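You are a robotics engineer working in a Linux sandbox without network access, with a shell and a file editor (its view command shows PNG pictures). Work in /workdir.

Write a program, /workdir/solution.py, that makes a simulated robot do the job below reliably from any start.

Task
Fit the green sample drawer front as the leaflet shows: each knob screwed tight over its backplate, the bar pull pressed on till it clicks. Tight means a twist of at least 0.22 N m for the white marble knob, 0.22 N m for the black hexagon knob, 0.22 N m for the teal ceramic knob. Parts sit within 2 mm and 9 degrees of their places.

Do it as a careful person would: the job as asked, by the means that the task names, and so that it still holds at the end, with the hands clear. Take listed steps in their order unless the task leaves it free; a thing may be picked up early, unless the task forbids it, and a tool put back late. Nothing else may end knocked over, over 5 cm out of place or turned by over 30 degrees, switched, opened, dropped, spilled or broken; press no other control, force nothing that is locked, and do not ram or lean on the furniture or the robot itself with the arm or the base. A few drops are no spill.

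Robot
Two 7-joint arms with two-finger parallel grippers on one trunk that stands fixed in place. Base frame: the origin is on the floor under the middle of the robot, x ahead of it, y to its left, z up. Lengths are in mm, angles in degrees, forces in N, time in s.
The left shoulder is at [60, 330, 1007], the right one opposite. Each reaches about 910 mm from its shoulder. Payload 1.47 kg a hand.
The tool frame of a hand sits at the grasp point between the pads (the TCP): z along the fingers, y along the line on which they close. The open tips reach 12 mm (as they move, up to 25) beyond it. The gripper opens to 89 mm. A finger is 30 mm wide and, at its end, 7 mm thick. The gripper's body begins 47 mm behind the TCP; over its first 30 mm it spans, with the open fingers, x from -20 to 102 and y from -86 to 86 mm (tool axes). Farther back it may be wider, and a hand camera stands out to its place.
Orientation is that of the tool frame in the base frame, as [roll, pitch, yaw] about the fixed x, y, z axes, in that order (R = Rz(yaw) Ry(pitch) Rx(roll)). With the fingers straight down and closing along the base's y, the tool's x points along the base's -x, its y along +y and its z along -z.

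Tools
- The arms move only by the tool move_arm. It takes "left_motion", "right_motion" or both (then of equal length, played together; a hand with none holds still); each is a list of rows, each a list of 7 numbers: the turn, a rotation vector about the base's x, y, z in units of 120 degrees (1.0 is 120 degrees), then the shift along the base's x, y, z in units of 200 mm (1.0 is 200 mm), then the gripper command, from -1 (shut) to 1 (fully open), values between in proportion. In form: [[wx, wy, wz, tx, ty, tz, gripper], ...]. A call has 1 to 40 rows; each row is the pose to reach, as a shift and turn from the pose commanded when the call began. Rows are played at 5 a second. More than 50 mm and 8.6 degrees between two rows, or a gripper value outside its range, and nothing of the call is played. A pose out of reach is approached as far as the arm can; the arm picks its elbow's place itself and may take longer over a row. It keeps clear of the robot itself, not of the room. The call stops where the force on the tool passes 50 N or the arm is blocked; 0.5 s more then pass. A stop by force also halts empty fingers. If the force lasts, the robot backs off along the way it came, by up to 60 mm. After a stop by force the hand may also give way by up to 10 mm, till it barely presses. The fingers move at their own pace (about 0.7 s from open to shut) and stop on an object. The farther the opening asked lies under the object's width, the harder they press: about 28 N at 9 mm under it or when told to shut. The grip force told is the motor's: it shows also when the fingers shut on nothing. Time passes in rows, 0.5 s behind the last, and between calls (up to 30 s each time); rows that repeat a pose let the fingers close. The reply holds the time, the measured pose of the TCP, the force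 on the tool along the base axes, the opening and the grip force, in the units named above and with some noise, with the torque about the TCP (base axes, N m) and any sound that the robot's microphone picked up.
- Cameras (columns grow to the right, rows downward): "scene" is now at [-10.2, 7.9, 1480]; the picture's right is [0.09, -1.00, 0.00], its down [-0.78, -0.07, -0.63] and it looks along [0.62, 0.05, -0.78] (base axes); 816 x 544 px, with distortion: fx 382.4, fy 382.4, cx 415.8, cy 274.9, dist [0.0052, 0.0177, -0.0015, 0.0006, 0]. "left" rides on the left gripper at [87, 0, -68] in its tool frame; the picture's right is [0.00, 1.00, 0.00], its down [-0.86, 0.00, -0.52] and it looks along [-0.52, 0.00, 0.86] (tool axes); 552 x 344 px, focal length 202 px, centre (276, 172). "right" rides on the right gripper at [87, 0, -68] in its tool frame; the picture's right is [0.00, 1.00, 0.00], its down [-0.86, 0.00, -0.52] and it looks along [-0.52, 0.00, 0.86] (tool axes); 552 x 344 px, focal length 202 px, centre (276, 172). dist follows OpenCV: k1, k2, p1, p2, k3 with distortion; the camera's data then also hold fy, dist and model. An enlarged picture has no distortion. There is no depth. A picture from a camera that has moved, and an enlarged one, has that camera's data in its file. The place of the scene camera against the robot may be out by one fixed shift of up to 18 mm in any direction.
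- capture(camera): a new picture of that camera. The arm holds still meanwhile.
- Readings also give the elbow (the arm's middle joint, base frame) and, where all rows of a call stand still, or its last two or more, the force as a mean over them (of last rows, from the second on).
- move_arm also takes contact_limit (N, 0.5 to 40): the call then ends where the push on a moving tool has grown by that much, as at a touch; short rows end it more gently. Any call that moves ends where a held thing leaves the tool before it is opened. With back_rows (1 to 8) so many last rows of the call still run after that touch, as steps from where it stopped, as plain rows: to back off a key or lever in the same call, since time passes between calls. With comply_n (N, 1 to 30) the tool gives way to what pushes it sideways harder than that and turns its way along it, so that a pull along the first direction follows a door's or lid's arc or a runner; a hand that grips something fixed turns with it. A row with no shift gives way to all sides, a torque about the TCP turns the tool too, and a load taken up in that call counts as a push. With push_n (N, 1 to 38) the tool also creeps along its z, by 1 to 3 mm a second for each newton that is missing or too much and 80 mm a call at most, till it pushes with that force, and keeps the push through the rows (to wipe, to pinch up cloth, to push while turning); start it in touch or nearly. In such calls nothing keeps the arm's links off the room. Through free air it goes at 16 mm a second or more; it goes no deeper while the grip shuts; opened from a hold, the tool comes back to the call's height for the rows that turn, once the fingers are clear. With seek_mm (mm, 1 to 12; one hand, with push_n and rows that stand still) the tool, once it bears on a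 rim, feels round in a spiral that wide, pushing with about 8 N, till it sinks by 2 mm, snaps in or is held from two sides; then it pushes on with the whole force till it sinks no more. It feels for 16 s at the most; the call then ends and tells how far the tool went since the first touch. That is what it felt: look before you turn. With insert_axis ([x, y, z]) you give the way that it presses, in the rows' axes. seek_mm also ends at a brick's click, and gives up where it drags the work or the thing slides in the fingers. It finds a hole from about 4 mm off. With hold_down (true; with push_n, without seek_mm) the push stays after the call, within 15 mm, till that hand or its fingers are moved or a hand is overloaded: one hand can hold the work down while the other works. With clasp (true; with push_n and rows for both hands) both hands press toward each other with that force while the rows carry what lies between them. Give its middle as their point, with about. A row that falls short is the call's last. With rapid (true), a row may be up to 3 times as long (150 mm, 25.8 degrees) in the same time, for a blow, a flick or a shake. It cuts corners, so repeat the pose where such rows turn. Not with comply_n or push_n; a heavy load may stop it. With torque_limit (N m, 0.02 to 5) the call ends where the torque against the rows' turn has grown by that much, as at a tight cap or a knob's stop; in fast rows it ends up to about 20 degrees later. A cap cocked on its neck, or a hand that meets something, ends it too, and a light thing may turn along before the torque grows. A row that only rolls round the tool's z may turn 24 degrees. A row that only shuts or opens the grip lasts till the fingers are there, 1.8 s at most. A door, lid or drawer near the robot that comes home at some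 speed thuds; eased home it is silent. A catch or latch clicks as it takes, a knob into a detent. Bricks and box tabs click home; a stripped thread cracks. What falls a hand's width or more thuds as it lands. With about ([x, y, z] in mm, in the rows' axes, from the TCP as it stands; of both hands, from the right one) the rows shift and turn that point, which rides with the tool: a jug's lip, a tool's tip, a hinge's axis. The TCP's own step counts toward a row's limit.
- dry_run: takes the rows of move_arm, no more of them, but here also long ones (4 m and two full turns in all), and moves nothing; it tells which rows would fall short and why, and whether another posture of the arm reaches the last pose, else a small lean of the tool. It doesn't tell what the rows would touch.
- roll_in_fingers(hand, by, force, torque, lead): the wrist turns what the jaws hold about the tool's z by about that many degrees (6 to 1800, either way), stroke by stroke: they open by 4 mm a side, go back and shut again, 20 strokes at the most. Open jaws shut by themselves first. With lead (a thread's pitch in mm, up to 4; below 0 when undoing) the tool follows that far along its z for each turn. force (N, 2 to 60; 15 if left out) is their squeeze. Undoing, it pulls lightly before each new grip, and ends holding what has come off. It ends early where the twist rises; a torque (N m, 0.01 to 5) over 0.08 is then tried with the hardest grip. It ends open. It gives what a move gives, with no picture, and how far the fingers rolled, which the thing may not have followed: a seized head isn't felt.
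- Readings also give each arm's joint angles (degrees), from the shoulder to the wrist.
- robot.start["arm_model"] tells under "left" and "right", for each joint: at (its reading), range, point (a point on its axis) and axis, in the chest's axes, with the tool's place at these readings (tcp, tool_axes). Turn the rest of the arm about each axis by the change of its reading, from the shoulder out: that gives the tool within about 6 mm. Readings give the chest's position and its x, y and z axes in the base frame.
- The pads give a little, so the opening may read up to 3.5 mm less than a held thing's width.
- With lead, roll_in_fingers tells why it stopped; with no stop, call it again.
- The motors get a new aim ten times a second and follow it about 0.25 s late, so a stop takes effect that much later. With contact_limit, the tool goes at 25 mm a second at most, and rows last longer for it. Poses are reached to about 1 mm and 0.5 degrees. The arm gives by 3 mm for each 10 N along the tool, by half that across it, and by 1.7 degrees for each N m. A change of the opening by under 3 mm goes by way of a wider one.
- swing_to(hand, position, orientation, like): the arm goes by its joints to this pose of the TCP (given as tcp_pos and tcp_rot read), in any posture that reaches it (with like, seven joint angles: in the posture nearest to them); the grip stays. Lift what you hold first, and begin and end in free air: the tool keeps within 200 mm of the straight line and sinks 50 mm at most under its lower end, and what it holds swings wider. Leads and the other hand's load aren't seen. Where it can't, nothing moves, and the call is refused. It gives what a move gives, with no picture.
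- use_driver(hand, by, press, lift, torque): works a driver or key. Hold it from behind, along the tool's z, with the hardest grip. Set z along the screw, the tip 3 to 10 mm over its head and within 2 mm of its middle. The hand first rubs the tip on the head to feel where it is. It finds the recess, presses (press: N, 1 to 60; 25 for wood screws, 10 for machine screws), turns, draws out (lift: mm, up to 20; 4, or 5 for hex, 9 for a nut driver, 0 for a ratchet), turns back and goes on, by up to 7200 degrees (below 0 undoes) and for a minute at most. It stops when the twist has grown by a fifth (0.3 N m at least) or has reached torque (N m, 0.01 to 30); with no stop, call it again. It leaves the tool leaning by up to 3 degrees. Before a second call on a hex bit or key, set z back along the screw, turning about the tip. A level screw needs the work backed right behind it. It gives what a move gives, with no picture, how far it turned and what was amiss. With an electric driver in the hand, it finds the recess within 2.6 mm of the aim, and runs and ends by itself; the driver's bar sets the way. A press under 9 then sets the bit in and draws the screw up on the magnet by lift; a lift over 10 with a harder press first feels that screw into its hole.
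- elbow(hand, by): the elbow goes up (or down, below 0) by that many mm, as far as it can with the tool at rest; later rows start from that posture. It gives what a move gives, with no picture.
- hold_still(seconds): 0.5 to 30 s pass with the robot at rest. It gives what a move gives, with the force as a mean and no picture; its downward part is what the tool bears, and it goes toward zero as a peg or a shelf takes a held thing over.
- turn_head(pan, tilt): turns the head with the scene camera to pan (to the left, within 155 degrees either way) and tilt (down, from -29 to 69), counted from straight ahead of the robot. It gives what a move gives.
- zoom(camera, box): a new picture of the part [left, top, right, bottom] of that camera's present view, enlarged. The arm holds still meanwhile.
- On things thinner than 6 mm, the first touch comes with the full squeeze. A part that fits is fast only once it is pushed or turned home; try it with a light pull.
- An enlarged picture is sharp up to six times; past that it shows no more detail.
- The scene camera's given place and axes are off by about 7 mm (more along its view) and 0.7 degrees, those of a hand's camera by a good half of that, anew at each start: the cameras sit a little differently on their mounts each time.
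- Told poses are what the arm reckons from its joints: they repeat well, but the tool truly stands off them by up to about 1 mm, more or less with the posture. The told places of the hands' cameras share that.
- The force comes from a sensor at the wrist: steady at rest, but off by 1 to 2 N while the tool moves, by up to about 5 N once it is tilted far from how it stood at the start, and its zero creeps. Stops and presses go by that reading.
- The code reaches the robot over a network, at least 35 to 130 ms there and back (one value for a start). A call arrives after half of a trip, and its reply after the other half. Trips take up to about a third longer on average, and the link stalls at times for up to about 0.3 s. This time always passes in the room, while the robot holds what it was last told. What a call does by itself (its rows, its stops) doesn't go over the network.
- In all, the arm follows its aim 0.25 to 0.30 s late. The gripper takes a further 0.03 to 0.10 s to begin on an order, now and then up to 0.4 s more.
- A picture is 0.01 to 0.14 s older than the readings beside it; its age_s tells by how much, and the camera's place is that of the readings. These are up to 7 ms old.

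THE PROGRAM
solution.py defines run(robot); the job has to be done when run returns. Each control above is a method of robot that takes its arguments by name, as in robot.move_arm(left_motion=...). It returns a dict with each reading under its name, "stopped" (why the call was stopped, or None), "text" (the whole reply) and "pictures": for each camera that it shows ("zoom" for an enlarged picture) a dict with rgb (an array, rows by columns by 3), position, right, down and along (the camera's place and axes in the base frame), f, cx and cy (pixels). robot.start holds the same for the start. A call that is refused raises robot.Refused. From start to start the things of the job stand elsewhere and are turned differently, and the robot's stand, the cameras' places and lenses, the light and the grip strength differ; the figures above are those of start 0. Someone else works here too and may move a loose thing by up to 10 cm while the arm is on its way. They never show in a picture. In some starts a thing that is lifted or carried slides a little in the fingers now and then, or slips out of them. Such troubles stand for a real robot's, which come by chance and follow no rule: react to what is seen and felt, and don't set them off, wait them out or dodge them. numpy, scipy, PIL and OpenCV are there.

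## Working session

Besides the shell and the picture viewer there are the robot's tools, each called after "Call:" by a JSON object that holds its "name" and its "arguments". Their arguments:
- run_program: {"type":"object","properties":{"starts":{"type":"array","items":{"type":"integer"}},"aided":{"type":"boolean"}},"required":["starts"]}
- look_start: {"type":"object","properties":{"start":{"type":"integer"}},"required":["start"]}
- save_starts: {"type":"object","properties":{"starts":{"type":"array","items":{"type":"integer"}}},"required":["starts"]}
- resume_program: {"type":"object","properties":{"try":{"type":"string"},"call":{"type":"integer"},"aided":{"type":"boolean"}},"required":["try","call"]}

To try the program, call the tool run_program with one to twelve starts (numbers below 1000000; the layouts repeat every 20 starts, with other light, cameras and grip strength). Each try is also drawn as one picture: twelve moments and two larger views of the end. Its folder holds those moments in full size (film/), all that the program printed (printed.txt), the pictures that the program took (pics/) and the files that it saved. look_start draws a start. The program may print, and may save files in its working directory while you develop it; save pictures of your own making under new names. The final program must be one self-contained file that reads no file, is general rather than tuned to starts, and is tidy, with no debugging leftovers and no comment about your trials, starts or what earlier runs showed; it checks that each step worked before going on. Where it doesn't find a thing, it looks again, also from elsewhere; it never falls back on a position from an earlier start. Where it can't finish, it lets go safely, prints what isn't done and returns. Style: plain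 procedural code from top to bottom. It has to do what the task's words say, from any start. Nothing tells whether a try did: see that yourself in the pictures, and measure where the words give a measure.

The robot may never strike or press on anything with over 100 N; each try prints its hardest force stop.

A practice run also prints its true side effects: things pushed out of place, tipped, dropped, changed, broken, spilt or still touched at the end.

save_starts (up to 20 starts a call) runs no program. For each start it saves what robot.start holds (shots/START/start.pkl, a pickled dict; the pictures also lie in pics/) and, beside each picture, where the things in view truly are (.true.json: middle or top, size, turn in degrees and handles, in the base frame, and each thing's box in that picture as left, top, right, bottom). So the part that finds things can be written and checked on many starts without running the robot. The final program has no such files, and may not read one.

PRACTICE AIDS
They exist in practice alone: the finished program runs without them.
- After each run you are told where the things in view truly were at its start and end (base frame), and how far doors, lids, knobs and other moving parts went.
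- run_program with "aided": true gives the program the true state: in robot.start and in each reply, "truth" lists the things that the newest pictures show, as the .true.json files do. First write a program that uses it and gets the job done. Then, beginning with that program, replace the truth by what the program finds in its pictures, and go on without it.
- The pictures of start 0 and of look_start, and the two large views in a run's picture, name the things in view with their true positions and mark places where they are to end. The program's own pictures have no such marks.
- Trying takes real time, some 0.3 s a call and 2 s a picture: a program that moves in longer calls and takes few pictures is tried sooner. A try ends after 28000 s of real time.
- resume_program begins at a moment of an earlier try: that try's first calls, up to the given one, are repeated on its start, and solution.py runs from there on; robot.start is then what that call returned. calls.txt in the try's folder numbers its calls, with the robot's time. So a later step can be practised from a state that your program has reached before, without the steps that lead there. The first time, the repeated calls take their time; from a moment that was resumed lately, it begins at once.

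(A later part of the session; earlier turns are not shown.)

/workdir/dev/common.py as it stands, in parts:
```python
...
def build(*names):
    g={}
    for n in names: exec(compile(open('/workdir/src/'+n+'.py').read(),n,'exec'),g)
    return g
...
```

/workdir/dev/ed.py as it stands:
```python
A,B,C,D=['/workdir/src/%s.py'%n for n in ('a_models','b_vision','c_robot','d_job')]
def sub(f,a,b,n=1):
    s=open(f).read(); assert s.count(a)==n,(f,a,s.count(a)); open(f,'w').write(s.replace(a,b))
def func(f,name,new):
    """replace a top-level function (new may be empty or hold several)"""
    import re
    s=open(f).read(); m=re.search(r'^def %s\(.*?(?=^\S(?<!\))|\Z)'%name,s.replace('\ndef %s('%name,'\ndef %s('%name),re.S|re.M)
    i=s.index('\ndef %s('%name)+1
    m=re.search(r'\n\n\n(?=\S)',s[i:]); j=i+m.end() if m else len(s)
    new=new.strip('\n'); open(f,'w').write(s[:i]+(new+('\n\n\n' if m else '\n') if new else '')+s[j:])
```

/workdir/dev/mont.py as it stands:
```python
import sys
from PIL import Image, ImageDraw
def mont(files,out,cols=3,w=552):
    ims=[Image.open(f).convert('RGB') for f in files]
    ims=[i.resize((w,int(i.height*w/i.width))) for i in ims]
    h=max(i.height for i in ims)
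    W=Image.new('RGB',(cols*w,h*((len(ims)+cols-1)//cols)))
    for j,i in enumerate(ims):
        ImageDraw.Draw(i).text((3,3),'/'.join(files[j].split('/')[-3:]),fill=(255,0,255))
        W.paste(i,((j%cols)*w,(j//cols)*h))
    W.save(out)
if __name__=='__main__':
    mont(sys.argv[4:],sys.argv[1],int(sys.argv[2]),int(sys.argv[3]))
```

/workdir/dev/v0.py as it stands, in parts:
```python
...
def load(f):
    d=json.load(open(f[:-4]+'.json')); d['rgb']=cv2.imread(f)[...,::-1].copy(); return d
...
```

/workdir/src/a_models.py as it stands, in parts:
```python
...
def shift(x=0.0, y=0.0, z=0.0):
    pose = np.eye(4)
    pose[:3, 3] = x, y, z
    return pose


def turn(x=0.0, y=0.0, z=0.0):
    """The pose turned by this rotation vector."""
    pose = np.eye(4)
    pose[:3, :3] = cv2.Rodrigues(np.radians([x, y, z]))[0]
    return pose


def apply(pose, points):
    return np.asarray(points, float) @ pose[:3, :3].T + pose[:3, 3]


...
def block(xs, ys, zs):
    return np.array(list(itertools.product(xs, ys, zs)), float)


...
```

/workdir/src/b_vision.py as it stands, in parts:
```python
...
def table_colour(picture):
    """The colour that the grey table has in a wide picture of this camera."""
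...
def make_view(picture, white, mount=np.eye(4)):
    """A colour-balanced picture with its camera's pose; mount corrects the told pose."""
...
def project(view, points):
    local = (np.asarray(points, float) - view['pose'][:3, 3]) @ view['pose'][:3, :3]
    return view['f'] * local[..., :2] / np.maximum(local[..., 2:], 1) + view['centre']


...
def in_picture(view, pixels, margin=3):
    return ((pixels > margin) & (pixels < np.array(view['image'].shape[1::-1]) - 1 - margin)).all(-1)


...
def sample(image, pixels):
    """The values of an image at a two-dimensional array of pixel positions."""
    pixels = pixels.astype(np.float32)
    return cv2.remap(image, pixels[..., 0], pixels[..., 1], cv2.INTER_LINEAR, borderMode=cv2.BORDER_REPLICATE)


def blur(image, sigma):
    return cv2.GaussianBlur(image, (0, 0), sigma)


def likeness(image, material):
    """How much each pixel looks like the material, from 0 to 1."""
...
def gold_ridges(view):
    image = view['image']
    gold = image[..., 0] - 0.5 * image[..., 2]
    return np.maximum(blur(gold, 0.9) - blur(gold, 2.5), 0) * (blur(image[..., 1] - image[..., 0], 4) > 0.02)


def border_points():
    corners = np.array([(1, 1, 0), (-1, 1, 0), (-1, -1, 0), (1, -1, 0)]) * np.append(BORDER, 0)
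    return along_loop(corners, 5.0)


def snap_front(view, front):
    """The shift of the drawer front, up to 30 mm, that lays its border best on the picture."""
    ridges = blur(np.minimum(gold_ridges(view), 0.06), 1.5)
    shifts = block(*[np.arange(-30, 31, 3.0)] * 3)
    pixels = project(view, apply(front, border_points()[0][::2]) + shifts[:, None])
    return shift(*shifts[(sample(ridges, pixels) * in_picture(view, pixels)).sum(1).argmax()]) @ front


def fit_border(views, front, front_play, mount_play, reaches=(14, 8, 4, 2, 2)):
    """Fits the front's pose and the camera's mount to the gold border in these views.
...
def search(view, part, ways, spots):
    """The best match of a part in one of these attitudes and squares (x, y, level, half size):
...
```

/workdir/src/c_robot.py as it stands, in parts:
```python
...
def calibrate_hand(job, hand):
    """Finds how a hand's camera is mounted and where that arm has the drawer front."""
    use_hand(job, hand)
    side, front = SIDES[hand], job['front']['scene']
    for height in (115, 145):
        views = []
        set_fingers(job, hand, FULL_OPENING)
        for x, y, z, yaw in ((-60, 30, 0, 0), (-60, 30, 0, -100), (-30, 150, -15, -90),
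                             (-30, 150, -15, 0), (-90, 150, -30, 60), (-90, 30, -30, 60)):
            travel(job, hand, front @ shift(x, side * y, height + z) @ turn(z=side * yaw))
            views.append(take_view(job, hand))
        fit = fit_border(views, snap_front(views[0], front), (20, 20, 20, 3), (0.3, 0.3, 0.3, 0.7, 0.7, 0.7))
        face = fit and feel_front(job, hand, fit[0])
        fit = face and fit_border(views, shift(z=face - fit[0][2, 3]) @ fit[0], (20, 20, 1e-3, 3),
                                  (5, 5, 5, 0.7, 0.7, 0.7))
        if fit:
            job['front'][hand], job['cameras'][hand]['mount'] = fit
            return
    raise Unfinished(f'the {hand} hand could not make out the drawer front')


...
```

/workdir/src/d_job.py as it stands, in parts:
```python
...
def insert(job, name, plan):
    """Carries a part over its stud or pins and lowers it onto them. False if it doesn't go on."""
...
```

View /tmp/m.png

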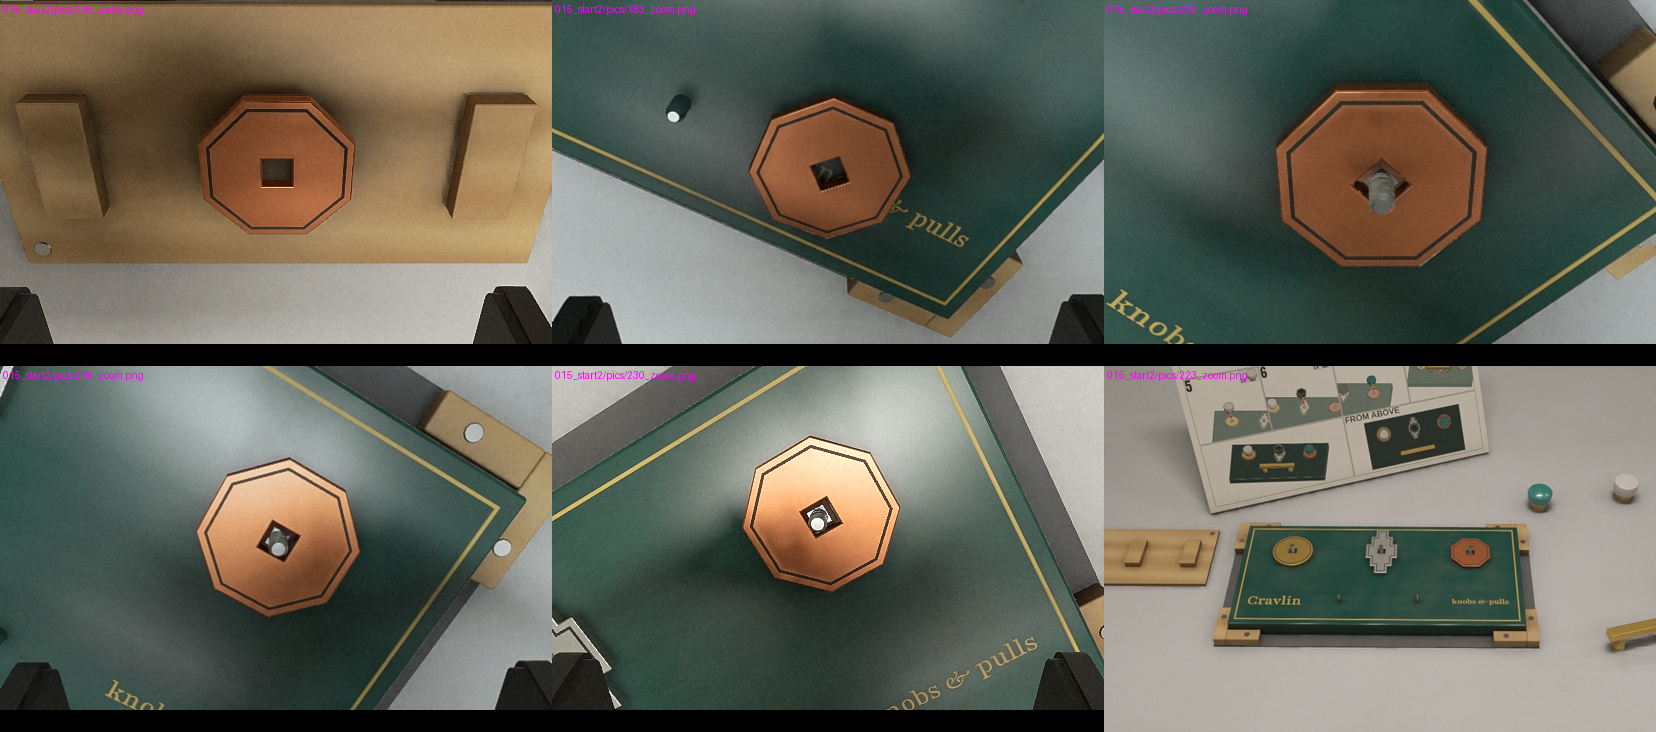

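```bash
cd /workdir; cat dev/common.py; cat > /tmp/g.py <<'E'
import sys; sys.path.insert(0,'dev')
exec(open('src/a_models.py').read()+open('src/b_vision.py').read())
from PIL import Image
import pickle,glob
j=pickle.load(open(sorted(glob.glob('runs/015_start2/job_*.pkl'))[-1],'rb'))
w=j['cameras']['right']['white']; print(w)
for n,c,r in (('218',(278,171),65),('230',(270,147),65),('209',(278,178),75)):
    im=np.array(Image.open('runs/015_start2/pics/%s_zoom.png'%n).convert('RGB'))/w
    yy,xx=np.mgrid[:im.shape[0],:im.shape[1]]
    d=np.hypot(xx-c[0],yy-c[1]); p=im[(d<r*0.9)&(d>25)]
    L=p.mean(1); s=p/p.sum(1,keepdims=True)
    for lo in np.arange(0.2,1.6,0.15):
        m=(L>=lo)&(L<lo+0.15)
        if m.sum()>30: print(n,'%.2f'%lo,m.sum(),s[m].mean(0).round(3),likeness(p[m],'copper').mean().round(2),likeness(p[m],'brass').mean().round(2))
E
python3 /tmp/g.py; p=runs/015_start13/pics; python3 dev/mont.py /tmp/m.png 3 552 $p/006_zoom.png $p/012_left.png $p/033_left.png $p/068_right.png $p/072_right.png $p/089_right.png
```

```text
import pickle,sys,time,glob,json
def build(*names):
    g={}
    for n in names: exec(compile(open('/workdir/src/'+n+'.py').read(),n,'exec'),g)
    return g
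def logs(starts=(3,6,8,11,13,16,17,19)):
    for s in starts: yield s,pickle.load(open(f'/workdir/runs/007_start{s}/log.pkl','rb'))
def true_pose(g,name,t):
    """upright parts only"""
    off={'round brass backplate':90,'stepped nickel backplate':90,'copper octagon backplate':90,'black hexagon knob':30,'bar pull':90}.get(name,0)
    return g['shift'](t['centre'][0],t['centre'][1],t['foot_top_z'][0])@g['turn'](z=t['yaw']+off)
def tname(n): return 'brass bar pull' if n=='bar pull' else n
[185.  191.  190.5]
218 0.35 1946 [0.515 0.3   0.185] 0.99 0.12
218 0.50 1535 [0.499 0.304 0.197] 0.86 0.38
218 0.65 1469 [0.477 0.314 0.21 ] 0.38 0.72
218 0.80 1836 [0.452 0.322 0.227] 0.04 0.61
218 0.95 1989 [0.418 0.326 0.257] 0.0 0.05
230 0.35 848 [0.536 0.295 0.169] 0.99 0.0
230 0.50 1148 [0.518 0.298 0.184] 1.0 0.06
230 0.65 1127 [0.501 0.304 0.195] 0.91 0.33
230 0.80 1180 [0.481 0.314 0.204] 0.55 0.71
230 0.95 1933 [0.442 0.325 0.233] 0.04 0.43
230 1.10 2529 [0.395 0.335 0.27 ] 0.0 0.0
209 0.20 76 [0.534 0.297 0.169] 0.8 0.05
209 0.35 12166 [0.515 0.301 0.184] 0.97 0.08
209 0.50 81 [0.424 0.318 0.258] 0.13 0.24
```

View /tmp/m.png

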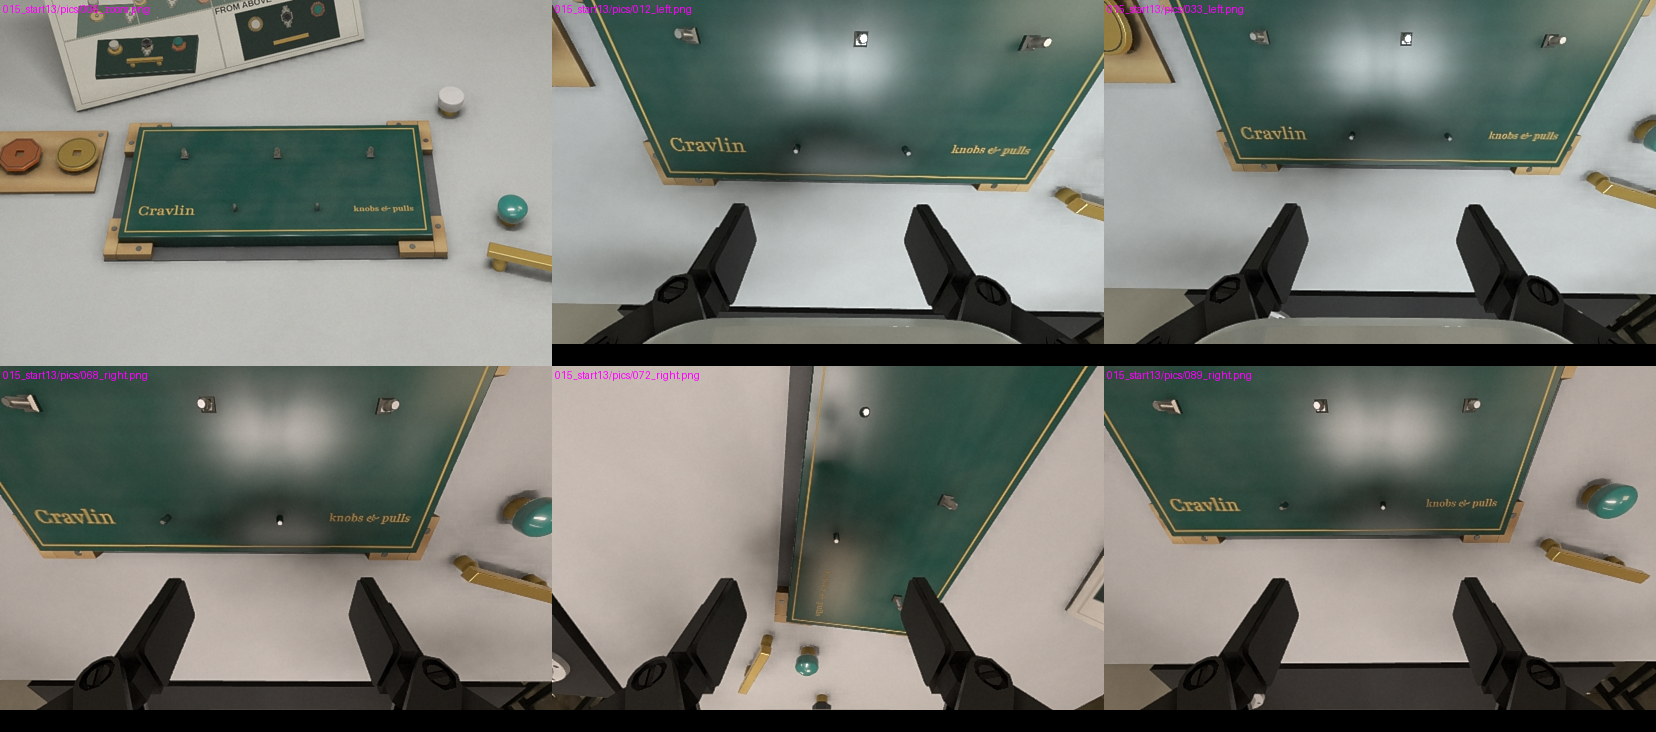

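```bash
cd /workdir; cat > dev/t13.py <<'E'
import sys; sys.path.insert(0,'dev')
from common import *
import numpy as np
from PIL import Image
g=build('a_models','b_vision'); globals().update(g)
np.set_printoptions(precision=1,suppress=True)
def pic(f):
    d=json.load(open(f[:-4]+'.json')); d['rgb']=np.array(Image.open(f).convert('RGB')); return d
def num(f): return int(f.split('/')[-1].split('_')[0])
if __name__=='__main__':
  for hand in ('left','right'):
    fs=sorted(glob.glob('runs/015_start13/pics/*_%s.png'%hand),key=num)[1:]
    w=table_colour(pic(fs[0])); print(hand,w)
    guess=shift(566.5,38,741.5)
    for k in (0,6):
        views=[make_view(pic(f),w) for f in fs[k:k+6]]
        s=snap_front(views[0],guess); print(s[:3,3])
        for st in (s,shift(565,50,764)):
            fit=fit_border(views,st,(20,20,20,3),(0.3,0.3,0.3,0.7,0.7,0.7)); print('  ',fit and fit[0][:3,3])
E
python3 dev/t13.py
```

```text
left [171. 176. 174.]
[569.5  44.  762.5]
   [565.5  50.2 758.7]
   [565.5  50.2 758.7]
[569.5  44.  762.5]
   [565.5  50.1 758.9]
   [565.5  50.1 758.9]
right [165. 156. 148.]
[539.5  20.  723.5]
   None
   [566.3  50.7 765.3]
[566.5  53.  765.5]
   [566.4  50.8 765.2]
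   [566.4  50.7 765.2]
```

```bash
cd /workdir; python3 - <<'E'
import sys; sys.path.insert(0,'dev')
from ed import *
func(B,'snap_front','''
def snap_front(views, front):
    """The shift of the drawer front, up to 40 mm, that lays its border best on these views."""
    shifts = block(*[np.arange(-40, 41, 4.0)] * 3)
    points, scores = apply(front, border_points()[0][::2]) + shifts[:, None], 0
    for view in views:
        pixels = project(view, points)
        ridges = blur(np.minimum(gold_ridges(view), 0.06), 2)
        scores += (sample(ridges, pixels) * in_picture(view, pixels)).sum(1)
    return shift(*shifts[scores.argmax()]) @ front
''')
sub(C,'snap_front(view, front)','snap_front([view], front)')
sub(C,'snap_front(views[0], front)','snap_front(views, front)')
E
cat > dev/t14.py <<'E'
import sys; sys.path.insert(0,'dev')
from t13 import *
import re
rng=np.random.default_rng(0)
for d in sorted(glob.glob('runs/01[25]_start*')):
    txt=open(d+'/printed.txt').read(); m=re.search(r'calibrate_hand left \[\s*(\S+)\s+(\S+)\s+(\S+?)\s*\]',txt); F=shift(*map(float,m.groups()))
    out=[]
    for hand in ('left','right'):
        fs=sorted(glob.glob(d+'/pics/*_%s.png'%hand),key=num)[1:7]
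        w=table_colour(pic(fs[0])); views=[make_view(pic(f),w) for f in fs]
        for k in range(2):
            v=rng.normal(size=3); v*=35/np.linalg.norm(v); guess=shift(*v)@F@turn(z=rng.normal()*1)
            s=snap_front(views,guess); fit=fit_border(views,s,(20,20,20,3),(0.3,0.3,0.3,0.7,0.7,0.7))
            out.append('%s %s'%((s-F)[:3,3].round(),fit and (fit[0]-F)[:3,3].round()))
    print(d,' | '.join(out),flush=True)
E
time python3 dev/t14.py
```

```text
runs/012_start1 [-1.  1. -2.] [-0. -0.  3.] | [3. 5. 3.] [-0. -0.  3.] | [ 0.  4. -2.] [-0.  1. -5.] | [ 1.  1. -4.] [-0.  1. -5.]
runs/012_start11 [-1.  1. -1.] [  0.   0. -13.] | [-3. -1. -3.] [  0.   0. -13.] | [-1.  3.  6.] [0. 2. 2.] | [-2.  3.  5.] [0. 2. 2.]
runs/012_start12 [ 3. -5.  4.] [0. 0. 4.] | [ 2. -4.  3.] [0. 0. 4.] | [ 2. -2.  8.] [0. 0. 6.] | [-2.  1. 10.] [0. 0. 6.]
runs/012_start14 [ 4. -4.  2.] [ 0. -0.  7.] | [ 4. -4.  1.] [ 0. -0.  7.] | [ 2.  1. -5.] [-0.  0. -4.] | [ 1.  1. -4.] [-0.  0. -4.]
runs/012_start16 [-1. -2.  2.] [ 0.  0. -1.] | [ 2. -2.  5.] [ 0.  0. -1.] | [4. 2. 5.] [-0.  0.  6.] | [4. 5. 5.] [-0.  0.  6.]
runs/012_start17 [ 1. -1.  3.] [-0.  0.  3.] | [ 3. -2.  1.] [-0.  0.  3.] | [ 2. -0. -1.] [ 1.  1. -0.] | [-1. -1. -2.] [ 1.  1. -0.]
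runs/012_start18 [ 4. -2.  4.] [-0.  0.  3.] | [ 4. -1.  3.] [-0.  0.  3.] | [2. 6. 5.] [0. 0. 6.] | [3. 6. 7.] [0. 0. 6.]
runs/012_start2 [-4.  6.  1.] [-0. -0.  3.] | [4. 6. 4.] [-0. -0.  3.] | [-0. -2.  6.] [0. 1. 6.] | [-3. -1.  5.] [0. 1. 6.]
runs/012_start4 [-1. -3.  1.] [-0. -0. -1.] | [ 1. -2. -0.] [-0. -0. -1.] | [4. 2. 4.] [-1. -0. -3.] | [ 6. -5.  4.] [-1. -0. -3.]
runs/012_start5 [-2.  2. -2.] [-0.  0. -2.] | [-0.  3. -3.] [-0. -0. -2.] | [ 2.  2. -4.] [ 0.  1. -3.] | [ 1.  1. -2.] [ 0.  1. -3.]
runs/012_start7 [ 3. -1.  5.] [-0. -0.  1.] | [ 3. -1.  6.] [-0. -0.  1.] | [ 3. -1.  5.] [0. 1. 6.] | [-0. -1.  6.] [0. 1. 6.]
runs/012_start9 [-4.  6. -2.] [0. 0. 1.] | [2. 2. 5.] [0. 0. 1.] | [ 2. -2.  4.] [ 0. -1.  4.] | [ 2. -0.  3.] [ 0. -1.  4.]
runs/015_start10 [-2.  2. -1.] [-0.  0. -2.] | [-2.  2. -3.] [-0.  0. -2.] | [ 3.  4. -2.] [ 1.  0. -7.] | [ 2.  2. -2.] [ 1.  0. -7.]
runs/015_start11 [-3.  1. -5.] [ -0.   0. -13.] | [-4.  0. -3.] [ -0.   0. -13.] | [-4.  1.  7.] [-0.  1.  2.] | [-1.  3.  5.] [-0.  1.  2.]
runs/015_start13 [ 2. -1. -4.] [-0.  0. -5.] | [-1. -3. -7.] [-0.  0. -5.] | [2. 4. 1.] [1. 1. 2.] | [3. 3. 3.] [1. 1. 2.]
runs/015_start15 [ 5. -4. -5.] [-0. -0. -3.] | [ 2. -4. -3.] [-0. -0. -3.] | [ 3. -5. -2.] [-0. -0.  2.] | [ 3. -4. -3.] [-0. -0.  2.]
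runs/015_start17 [ 2. -3.  1.] [-0. -0.  3.] | [ 2. -4.  4.] [-0. -0.  3.] | [-0. -1. -2.] [ 1.  1. -0.] | [ 1. -1. -2.] [ 1.  1. -0.]
runs/015_start19 [ 1.  2. -3.] [ 0. -0. -1.] | [ 1. -2. -2.] [ 0. -0. -1.] | [ 1.  3. -0.] [-0.  0.  3.] | [3. 1. 0.] [-0.  0.  3.]
runs/015_start2 [1. 5. 5.] [ 0. -0.  3.] | [4. 3. 4.] [ 0. -0.  3.] | [ 0. -0.  7.] [0. 1. 6.] | [ 1. -1.  5.] [0. 1. 6.]
runs/015_start4 [-2. -3.  3.] [ 0. -0. -1.] | [-0. -3.  1.] [ 0. -0. -1.] | [6. 4. 7.] [-1. -0. 11.] | [6. 4. 6.] [-1. -0. 11.]
runs/015_start6 [1. 1. 2.] [ 0. -0.  5.] | [-0.  0.  2.] [ 0. -0.  5.] | [ 2. -0.  5.] [1. 1. 1.] | [1. 2. 4.] [1. 1. 1.]
runs/015_start8 [-1.  1.  1.] [ 0. -0. -8.] | [-0.  1. -4.] [ 0. -0. -8.] | [ 2. -2.  7.] [ 0. -0. 11.] | [-3. -3.  9.] [ 0. -0. 11.]
real	0m37.691s
user	0m36.045s
sys	0m2.695s
```

```bash
cd /workdir; grep calibrate_hand runs/01[25]_start{4,8,11,2,17}/printed.txt | cut -c1-140; cat > /tmp/t.py <<'E'
import sys; sys.path.insert(0,'dev')
from t13 import *
for d in ('runs/012_start4','runs/015_start4'):
    fs=sorted(glob.glob(d+'/pics/*_right.png'),key=num)[1:13]
    for f in fs: j=json.load(open(f[:-4]+'.json')); print(f,j['position'],j['along'],j['f'],j['age_s'])
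E
python3 /tmp/t.py; grep -v "^\[" runs/015_start4/detail.txt | awk '$2>44 && $2<108' | cut -c1-170 | tail -50
```

```text
runs/012_start4/printed.txt:[  42  0.8] calibrate_hand left [615.6 101.  763.8] yaw 0.02 mount [-0.  -1.9 -0.6]
runs/012_start4/printed.txt:[  84  0.9] calibrate_hand right [614.8 101.  763.2] yaw 0.01 mount [1.  2.2 9.9]
runs/015_start4/printed.txt:[  43  0.7] calibrate_hand left [615.6 101.2 763.9] yaw 0.15 mount [-0.2 -1.6 -0.6]
runs/015_start4/printed.txt:[ 107  1.5] calibrate_hand right [614.8 100.7 762.9] yaw 0.08 mount [ 1.2  2.  10. ]
runs/015_start8/printed.txt:[  44  0.8] calibrate_hand left [615.5 100.7 763.5] yaw -0.03 mount [-1.5 -1.1 -7. ]
runs/015_start8/printed.txt:[  86  0.8] calibrate_hand right [615.8 100.2 763.3] yaw -0.10 mount [-0.1 -5.   9.5]
runs/012_start11/printed.txt:[  42  0.9] calibrate_hand left [664.   -0.8 764.1] yaw -0.12 mount [  3.8  -1.8 -11.3]
runs/012_start11/printed.txt:[  83  0.9] calibrate_hand right [664.2   0.7 763.6] yaw -0.06 mount [ 0.9 -4.5  2. ]
runs/015_start11/printed.txt:[  43  0.9] calibrate_hand left [664.3  -0.7 764.2] yaw 0.00 mount [  3.3  -1.5 -11.4]
runs/015_start11/printed.txt:[  82  0.9] calibrate_hand right [664.    0.7 763.8] yaw -0.01 mount [ 0.8 -4.6  1.8]
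runs/012_start2/printed.txt:[  46  0.8] calibrate_hand left [665.4  48.7 764.3] yaw 0.01 mount [4.2 1.1 3. ]
runs/012_start2/printed.txt:[ 108  1.5] calibrate_hand right [665.5  49.3 763.8] yaw -0.11 mount [-2.2 -2.9  5.2]
runs/015_start2/printed.txt:[  46  0.8] calibrate_hand left [665.2  48.6 764.1] yaw 0.03 mount [4.2 0.9 3.1]
runs/015_start2/printed.txt:[ 113  1.7] calibrate_hand right [665.5  49.2 763.6] yaw -0.12 mount [-2.1 -3.   5.4]
runs/012_start17/printed.txt:[  43  0.8] calibrate_hand left [665.6 100.1 763.3] yaw -0.07 mount [-0.9 -0.2  2.6]
runs/012_start17/printed.txt:[ 106  1.6] calibrate_hand right [666.7 100.7 764.5] yaw -0.07 mount [-2.3  1.3 -1.3]
runs/015_start17/printed.txt:[  43  0.8] calibrate_hand left [665.6 100.3 763.1] yaw 0.03 mount [-0.8 -0.4  2.7]
runs/015_start17/printed.txt:[  83  0.9] calibrate_hand right [666.4 101.  764.6] yaw 0.01 mount [-2.5  1.4 -1.2]
runs/012_start4/pics/046_right.png [630.5, 66.8, 942.7] [-0.5201, 0.0025, -0.854] 202.4 0.092
runs/012_start4/pics/050_right.png [529.1, 151.8, 943.7] [0.089, -0.5111, -0.855] 202.4 0.092
runs/012_start4/pics/053_right.png [572.6, 33.2, 929.0] [0.0013, -0.5165, -0.8563] 202.4 0.107
runs/012_start4/pics/057_right.png [660.1, -54.5, 928.1] [-0.5179, 0.0036, -0.8553] 202.4 0.087
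runs/012_start4/pics/060_right.png [557.6, -127.6, 914.4] [-0.2616, 0.4446, -0.8567] 202.4 0.093
runs/012_start4/pics/064_right.png [557.2, -9.2, 913.4] [-0.2558, 0.4508, -0.8552] 202.4 0.094
runs/012_start4/pics/336_right.png [549.7, 60.7, 980.9] [-0.5105, 0.0042, -0.8599] 202.4 0.09
runs/012_start4/pics/339_right.png [721.6, 61.5, 980.7] [-0.5165, -0.0021, -0.8563] 202.4 0.106
runs/012_start4/pics/342_right.png [551.3, -138.1, 981.2] [-0.5163, -0.0017, -0.8564] 202.4 0.081
runs/012_start4/pics/346_right.png [720.3, -137.8, 980.6] [-0.5152, -0.0036, -0.8571] 202.4 0.077
runs/012_start4/pics/349_right.png [550.5, -338.0, 980.2] [-0.5169, 0.0034, -0.8561] 202.4 0.088
runs/012_start4/pics/352_right.png [719.9, -338.9, 980.0] [-0.5135, 0.0001, -0.8581] 202.4 0.102
runs/015_start4/pics/047_right.png [630.7, 67.4, 942.9] [-0.5171, 0.0012, -0.8559] 202.4 0.108
runs/015_start4/pics/051_right.png [529.0, 151.3, 943.9] [0.0859, -0.5079, -0.8572] 202.4 0.084
runs/015_start4/pics/054_right.png [573.7, 32.7, 927.7] [0.0034, -0.5227, -0.8525] 202.4 0.092
runs/015_start4/pics/058_right.png [659.1, -54.2, 928.3] [-0.5141, 0.006, -0.8577] 202.4 0.11
runs/015_start4/pics/061_right.png [557.4, -129.0, 913.1] [-0.2587, 0.4487, -0.8554] 202.4 0.102
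runs/015_start4/pics/065_right.png [556.9, -8.4, 913.7] [-0.2561, 0.4517, -0.8547] 202.4 0.093
runs/015_start4/pics/068_right.png [630.5, 65.9, 973.6] [-0.519, 0.0043, -0.8549] 202.4 0.099
runs/015_start4/pics/072_right.png [529.5, 152.0, 973.7] [0.0852, -0.5132, -0.8541] 202.4 0.079
runs/015_start4/pics/075_right.png [574.0, 31.9, 958.5] [-0.0014, -0.5178, -0.8555] 202.4 0.093
runs/015_start4/pics/079_right.png [660.6, -52.9, 958.3] [-0.5186, 0.001, -0.855] 202.4 0.104
runs/015_start4/pics/082_right.png [556.6, -128.0, 944.1] [-0.2541, 0.4459, -0.8582] 202.4 0.083
runs/015_start4/pics/086_right.png [556.4, -7.3, 943.9] [-0.2584, 0.4494, -0.8551] 202.4 0.078
      . 44.4 move l {'left_motion': 4} pos [580.1, 216.4, 887.0] rot [179.8, 0.0, 0.3] F [0.2, -0.2, -0.1] open 0.0  
      . 47.1 move l {'left_motion': 10} pos [339.3, 429.1, 1119.8] rot [-179.7, -0.2, 0.3] F [-0.3, -0.2, 0.1] open 0.0  
      . 48.0 move l {'left_motion': 1} pos [340.4, 430.3, 1120.7] rot [-179.7, -0.1, -0.1] F [0.1, -0.2, 0.2] open 0.0  
      . 52.5 move r {'right_motion': 15} pos [544.1, 64.3, 876.7] rot [-180.0, 0.0, -0.2] F [-0.1, 0.0, 0.3] open 88.8  
      . 54.1 move r {'right_motion': 1} pos [544.0, 66.7, 875.4] rot [-180.0, 0.1, -0.1] F [0.1, 0.4, 0.1] open 88.8  
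      . 57.8 move r {'right_motion': 15} pos [544.6, 64.5, 877.0] rot [-179.9, -0.2, 99.6] F [0.1, 0.1, 0.1] open 88.8  
      . 58.8 move r {'right_motion': 1} pos [543.5, 65.4, 876.0] rot [-179.9, -0.2, 99.7] F [0.2, 0.3, 0.2] open 88.8  
      . 60.4 move r {'right_motion': 4} pos [573.9, -53.8, 861.7] rot [179.8, 0.2, 90.0] F [-0.2, 0.3, 0.4] open 88.8  
      . 61.2 move r {'right_motion': 1} pos [574.2, -55.3, 860.6] rot [179.8, 0.3, 90.0] F [0.0, 0.4, 0.3] open 88.8  
      . 64.5 move r {'right_motion': 13} pos [574.3, -55.0, 861.9] rot [-179.8, -0.1, -0.5] F [-0.4, -0.1, 0.0] open 88.8  
      . 65.4 move r {'right_motion': 1} pos [572.8, -54.1, 860.8] rot [-179.8, -0.1, -0.3] F [0.2, 0.0, 0.2] open 88.8  
      . 68.0 move r {'right_motion': 9} pos [514.1, -54.9, 846.9] rot [179.9, 0.1, -60.3] F [-0.1, -0.2, -0.1] open 88.8  
      . 68.8 move r {'right_motion': 1} pos [514.5, -54.7, 845.9] rot [179.9, 0.2, -60.1] F [-0.1, 0.1, 0.2] open 88.8  
      . 70.4 move r {'right_motion': 4} pos [513.7, 65.6, 846.0] rot [179.9, -0.7, -59.9] F [0.4, -0.4, -0.4] open 88.8  
      . 71.2 move r {'right_motion': 1} pos [513.8, 66.4, 846.3] rot [-179.9, 0.2, -60.1] F [-0.1, 0.4, -0.1] open 88.8  
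      . 74.1 move r {'right_motion': 9} pos [544.6, 64.3, 906.5] rot [-179.9, 0.2, -0.2] F [0.1, 0.4, -0.2] open 88.8  
      . 74.9 move r {'right_motion': 1} pos [544.1, 65.9, 906.8] rot [-179.9, 0.2, -0.3] F [0.0, 0.4, 0.2] open 88.8  
      . 78.7 move r {'right_motion': 15} pos [544.4, 65.2, 905.6] rot [179.6, -0.3, 99.9] F [0.1, 0.4, 0.0] open 88.8  
      . 79.5 move r {'right_motion': 1} pos [544.5, 65.5, 906.4] rot [-179.7, 0.1, 99.8] F [0.0, 0.3, 0.0] open 88.8  
      . 81.1 move r {'right_motion': 4} pos [573.0, -54.1, 891.7] rot [-180.0, -0.1, 89.8] F [-0.2, 0.1, 0.0] open 88.8  
      . 81.9 move r {'right_motion': 1} pos [574.0, -55.5, 890.8] rot [-180.0, 0.0, 89.8] F [0.0, 0.2, 0.4] open 88.8  
      . 85.3 move r {'right_motion': 13} pos [574.2, -54.9, 892.0] rot [179.9, 0.2, -0.2] F [-0.3, 0.3, 0.1] open 88.8  
      . 86.2 move r {'right_motion': 1} pos [573.9, -53.6, 891.0] rot [180.0, 0.2, -0.2] F [-0.2, 0.0, 0.1] open 88.8  
      . 88.7 move r {'right_motion': 9} pos [513.7, -55.2, 876.5] rot [-179.9, -0.2, -60.3] F [0.1, 0.1, 0.3] open 88.8  
      . 89.6 move r {'right_motion': 1} pos [513.7, -54.0, 876.7] rot [-180.0, -0.2, -60.1] F [0.1, 0.0, 0.4] open 88.8  
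      . 91.7 move r {'right_motion': 3} pos [514.7, 64.2, 875.8] rot [180.0, -0.2, -60.2] F [0.2, 0.1, 0.1] open 88.8  
      . 93.3 move r {'right_motion': 1} pos [513.3, 67.2, 876.7] rot [179.9, 0.2, -60.1] F [0.0, 0.1, 0.4] open 88.8  
      . 95.5 move r {'right_motion': 3} pos [513.3, 67.1, 876.7] rot [179.9, 0.2, -60.1] F [0.1, -0.1, 0.5] open 0.0  
      . 98.2 move r {'right_motion': 9} pos [580.0, -14.3, 821.1] rot [180.0, 0.3, 0.1] F [0.1, 0.3, 0.4] open 0.0  
      . 99.1 move r {'right_motion': 1} pos [580.0, -14.6, 821.1] rot [180.0, -0.3, 0.0] F [0.2, 0.4, 0.5] open 0.0  
      . 102.7 move r {'right_motion': 17, 'contact_limit': 3} pos [579.9, -14.9, 788.1] rot [180.0, -0.2, 0.0] F [0.1, 0.1, 1.0] open 0.0 stopped in row 15 (right hand): 
      . 103.5 move r {'right_motion': 1} pos [580.0, -14.7, 791.8] rot [180.0, -0.3, 0.0] F [-0.3, 0.0, 0.3] open 0.0  
      . 106.0 move r {'right_motion': 14, 'contact_limit': 2} pos [579.8, -14.0, 787.7] rot [180.0, -0.2, 0.0] F [-0.3, 0.3, 0.7] open 0.0 stopped in row 9 (right hand): 
      . 107.4 move r {'right_motion': 4} pos [580.0, -14.2, 837.6] rot [-179.9, 0.2, 0.0] F [-0.2, 0.0, 0.1] open 0.0  
```

```bash
cd /workdir; cat > /tmp/t.py <<'E'
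import sys; sys.path.insert(0,'dev')
from t13 import *
ls=g['least_squares']
def spy(*a,**k):
    r=ls(*a,**k); print('     n',len(r.fun),'in',(abs(r.fun)<0.7).sum(),'x',r.x); return r
g['least_squares']=spy
for d in ('runs/012_start4','runs/015_start4'):
    fs=sorted(glob.glob(d+'/pics/*_right.png'),key=num)[1:7]
    w=table_colour(pic(fs[0])); views=[make_view(pic(f),w) for f in fs]; print(w)
    for st in (shift(619,103,768),shift(615,101,774),shift(621,105,771)):
        fit=fit_border(views,st,(20,20,20,3),(0.3,0.3,0.3,0.7,0.7,0.7)); print(d,fit and fit[0][:3,3])
E
python3 /tmp/t.py; p=runs/012_start4/pics; python3 dev/mont.py /tmp/m.png 3 552 $p/046_right.png $p/050_right.png $p/053_right.png $p/057_right.png $p/060_right.png $p/064_right.png
```

```text
[216. 210. 191.]
     n 599 in 536 x [-0.2 -0.1 -0.4  0.   2.5  1.1 41.6 -0.7  0.6  0.3]
     n 555 in 526 x [-0.2 -0.1 -0.4  0.   3.2  2.9 40.2 -0.7  0.6  0.3]
     n 548 in 526 x [-0.2 -0.1 -0.4  0.   3.2  2.4 40.9 -0.7  0.6  0.3]
     n 547 in 526 x [-0.2 -0.1 -0.4  0.   3.2  2.5 40.6 -0.7  0.6  0.3]
     n 547 in 526 x [-0.2 -0.1 -0.4  0.   3.2  2.5 40.7 -0.7  0.6  0.3]
runs/012_start4 [614.8 101.  760.5]
     n 583 in 523 x [-0.   0.  -0.6  0.   2.4  3.6 37.9 -0.8  0.6  0.3]
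     n 554 in 526 x [-0.  -0.  -0.7  0.   3.2  3.2 39.6 -0.7  0.6  0.3]
     n 548 in 526 x [-0.  -0.  -0.7  0.   3.2  2.6 40.4 -0.7  0.6  0.3]
     n 547 in 526 x [-0.  -0.  -0.7  0.   3.2  2.5 40.5 -0.7  0.6  0.3]
     n 547 in 526 x [-0.  -0.  -0.7  0.   3.2  2.7 40.4 -0.7  0.6  0.3]
runs/012_start4 [614.8 101.  760.6]
     n 542 in 482 x [-0.3 -0.2  0.2  0.   2.4 27.   1.4 -0.7  0.7  0.3]
     n 557 in 526 x [-0.3 -0.2 -0.5  0.   3.2  2.6 40.5 -0.7  0.6  0.3]
     n 548 in 526 x [-0.3 -0.2 -0.5  0.   3.2  2.5 40.7 -0.7  0.6  0.3]
     n 547 in 526 x [-0.3 -0.2 -0.5  0.   3.2  2.5 40.5 -0.7  0.6  0.3]
     n 547 in 526 x [-0.3 -0.2 -0.5  0.   3.2  2.5 40.6 -0.7  0.6  0.3]
runs/012_start4 [614.8 101.  760.5]
[200. 195. 176.]
     n 595 in 547 x [-0.2 -0.1  0.3 -0.1  3.1 26.3  0.5 -0.8  0.5  0.5]
     n 556 in 537 x [-0.2 -0.1  0.3 -0.1  4.  27.2  0.4 -0.7  0.4  0.5]
     n 544 in 536 x [-0.2 -0.1  0.3 -0.1  4.  27.2  0.4 -0.7  0.4  0.5]
     n 544 in 536 x [-0.2 -0.1  0.3 -0.1  4.  27.2  0.4 -0.7  0.4  0.5]
     n 544 in 536 x [-0.2 -0.1  0.3 -0.1  4.  27.2  0.4 -0.7  0.4  0.5]
runs/015_start4 [615.1 100.7 774.7]
     n 585 in 535 x [ 0.  -0.   0.  -0.1  3.2 26.5  0.5 -0.8  0.5  0.5]
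     n 555 in 536 x [ 0.  -0.   0.  -0.1  3.9 27.1  0.4 -0.7  0.5  0.5]
     n 544 in 536 x [ 0.  -0.   0.  -0.1  4.  27.2  0.4 -0.7  0.4  0.5]
     n 544 in 536 x [ 0.  -0.   0.  -0.1  4.  27.2  0.4 -0.7  0.5  0.5]
     n 544 in 536 x [ 0.  -0.   0.  -0.1  4.  27.2  0.4 -0.7  0.4  0.5]
runs/015_start4 [615.1 100.7 774.7]
     n 539 in 496 x [-0.3 -0.2  0.2 -0.1  3.1 26.9  0.5 -0.8  0.5  0.5]
     n 556 in 535 x [-0.3 -0.2  0.2 -0.1  3.9 27.1  0.4 -0.7  0.5  0.5]
     n 544 in 536 x [-0.3 -0.2  0.2 -0.1  4.  27.2  0.4 -0.7  0.4  0.5]
     n 544 in 536 x [-0.3 -0.2  0.2 -0.1  4.  27.2  0.4 -0.7  0.4  0.5]
     n 544 in 536 x [-0.3 -0.2  0.2 -0.1  4.  27.2  0.4 -0.7  0.4  0.5]
runs/015_start4 [615.1 100.7 774.7]
```

View /tmp/m.png

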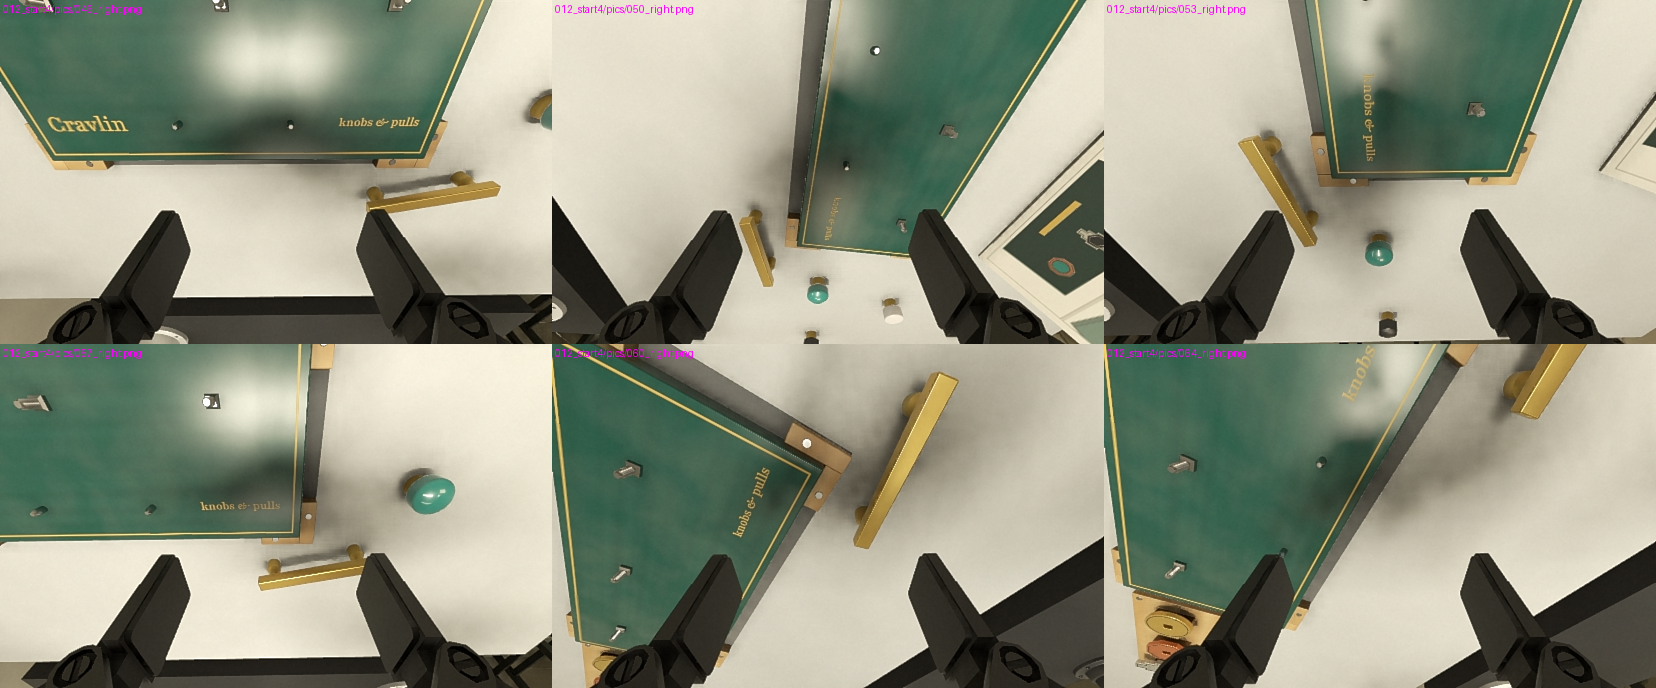

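```bash
cd /workdir; python3 - <<'E'
import glob,json
for d in ('015_start4','015_start8'):
    out=[]
    for f in sorted(glob.glob('runs/%s/pics/*_zoom.json'%d)):
        j=json.load(open(f))
        if j['position'][2]<1300: out.append(f.split('/')[-1][:3])
    print(d,' '.join(out))
E
```

```text
015_start4 107 119 124 134 137 141 144 155 162 171 174 197 216 234 252 269 290 303 323 344 364 384 404 424 444 454 461 483 496 508
015_start8 087 099 105 113 117 128 136 140 152 160 168 180 191 202 203 222 229 241 242 254 257 260 266 288 294 304 305 323 326 350 376 386 399 408 430 446 457 466 476 485 495 505 514
```

```bash
cd /workdir; p=runs/015_start4/pics; q=runs/015_start8/pics; python3 dev/mont.py /tmp/m.png 4 440 $p/197_zoom.png $p/216_zoom.png $p/234_zoom.png $p/252_zoom.png $p/290_zoom.png $p/444_zoom.png $p/454_zoom.png $p/461_zoom.png $q/350_zoom.png $q/376_zoom.png $q/485_zoom.png $q/$(ls $q | grep zoom.png | tail -6 | head -1)
```

```text
(no output)
```

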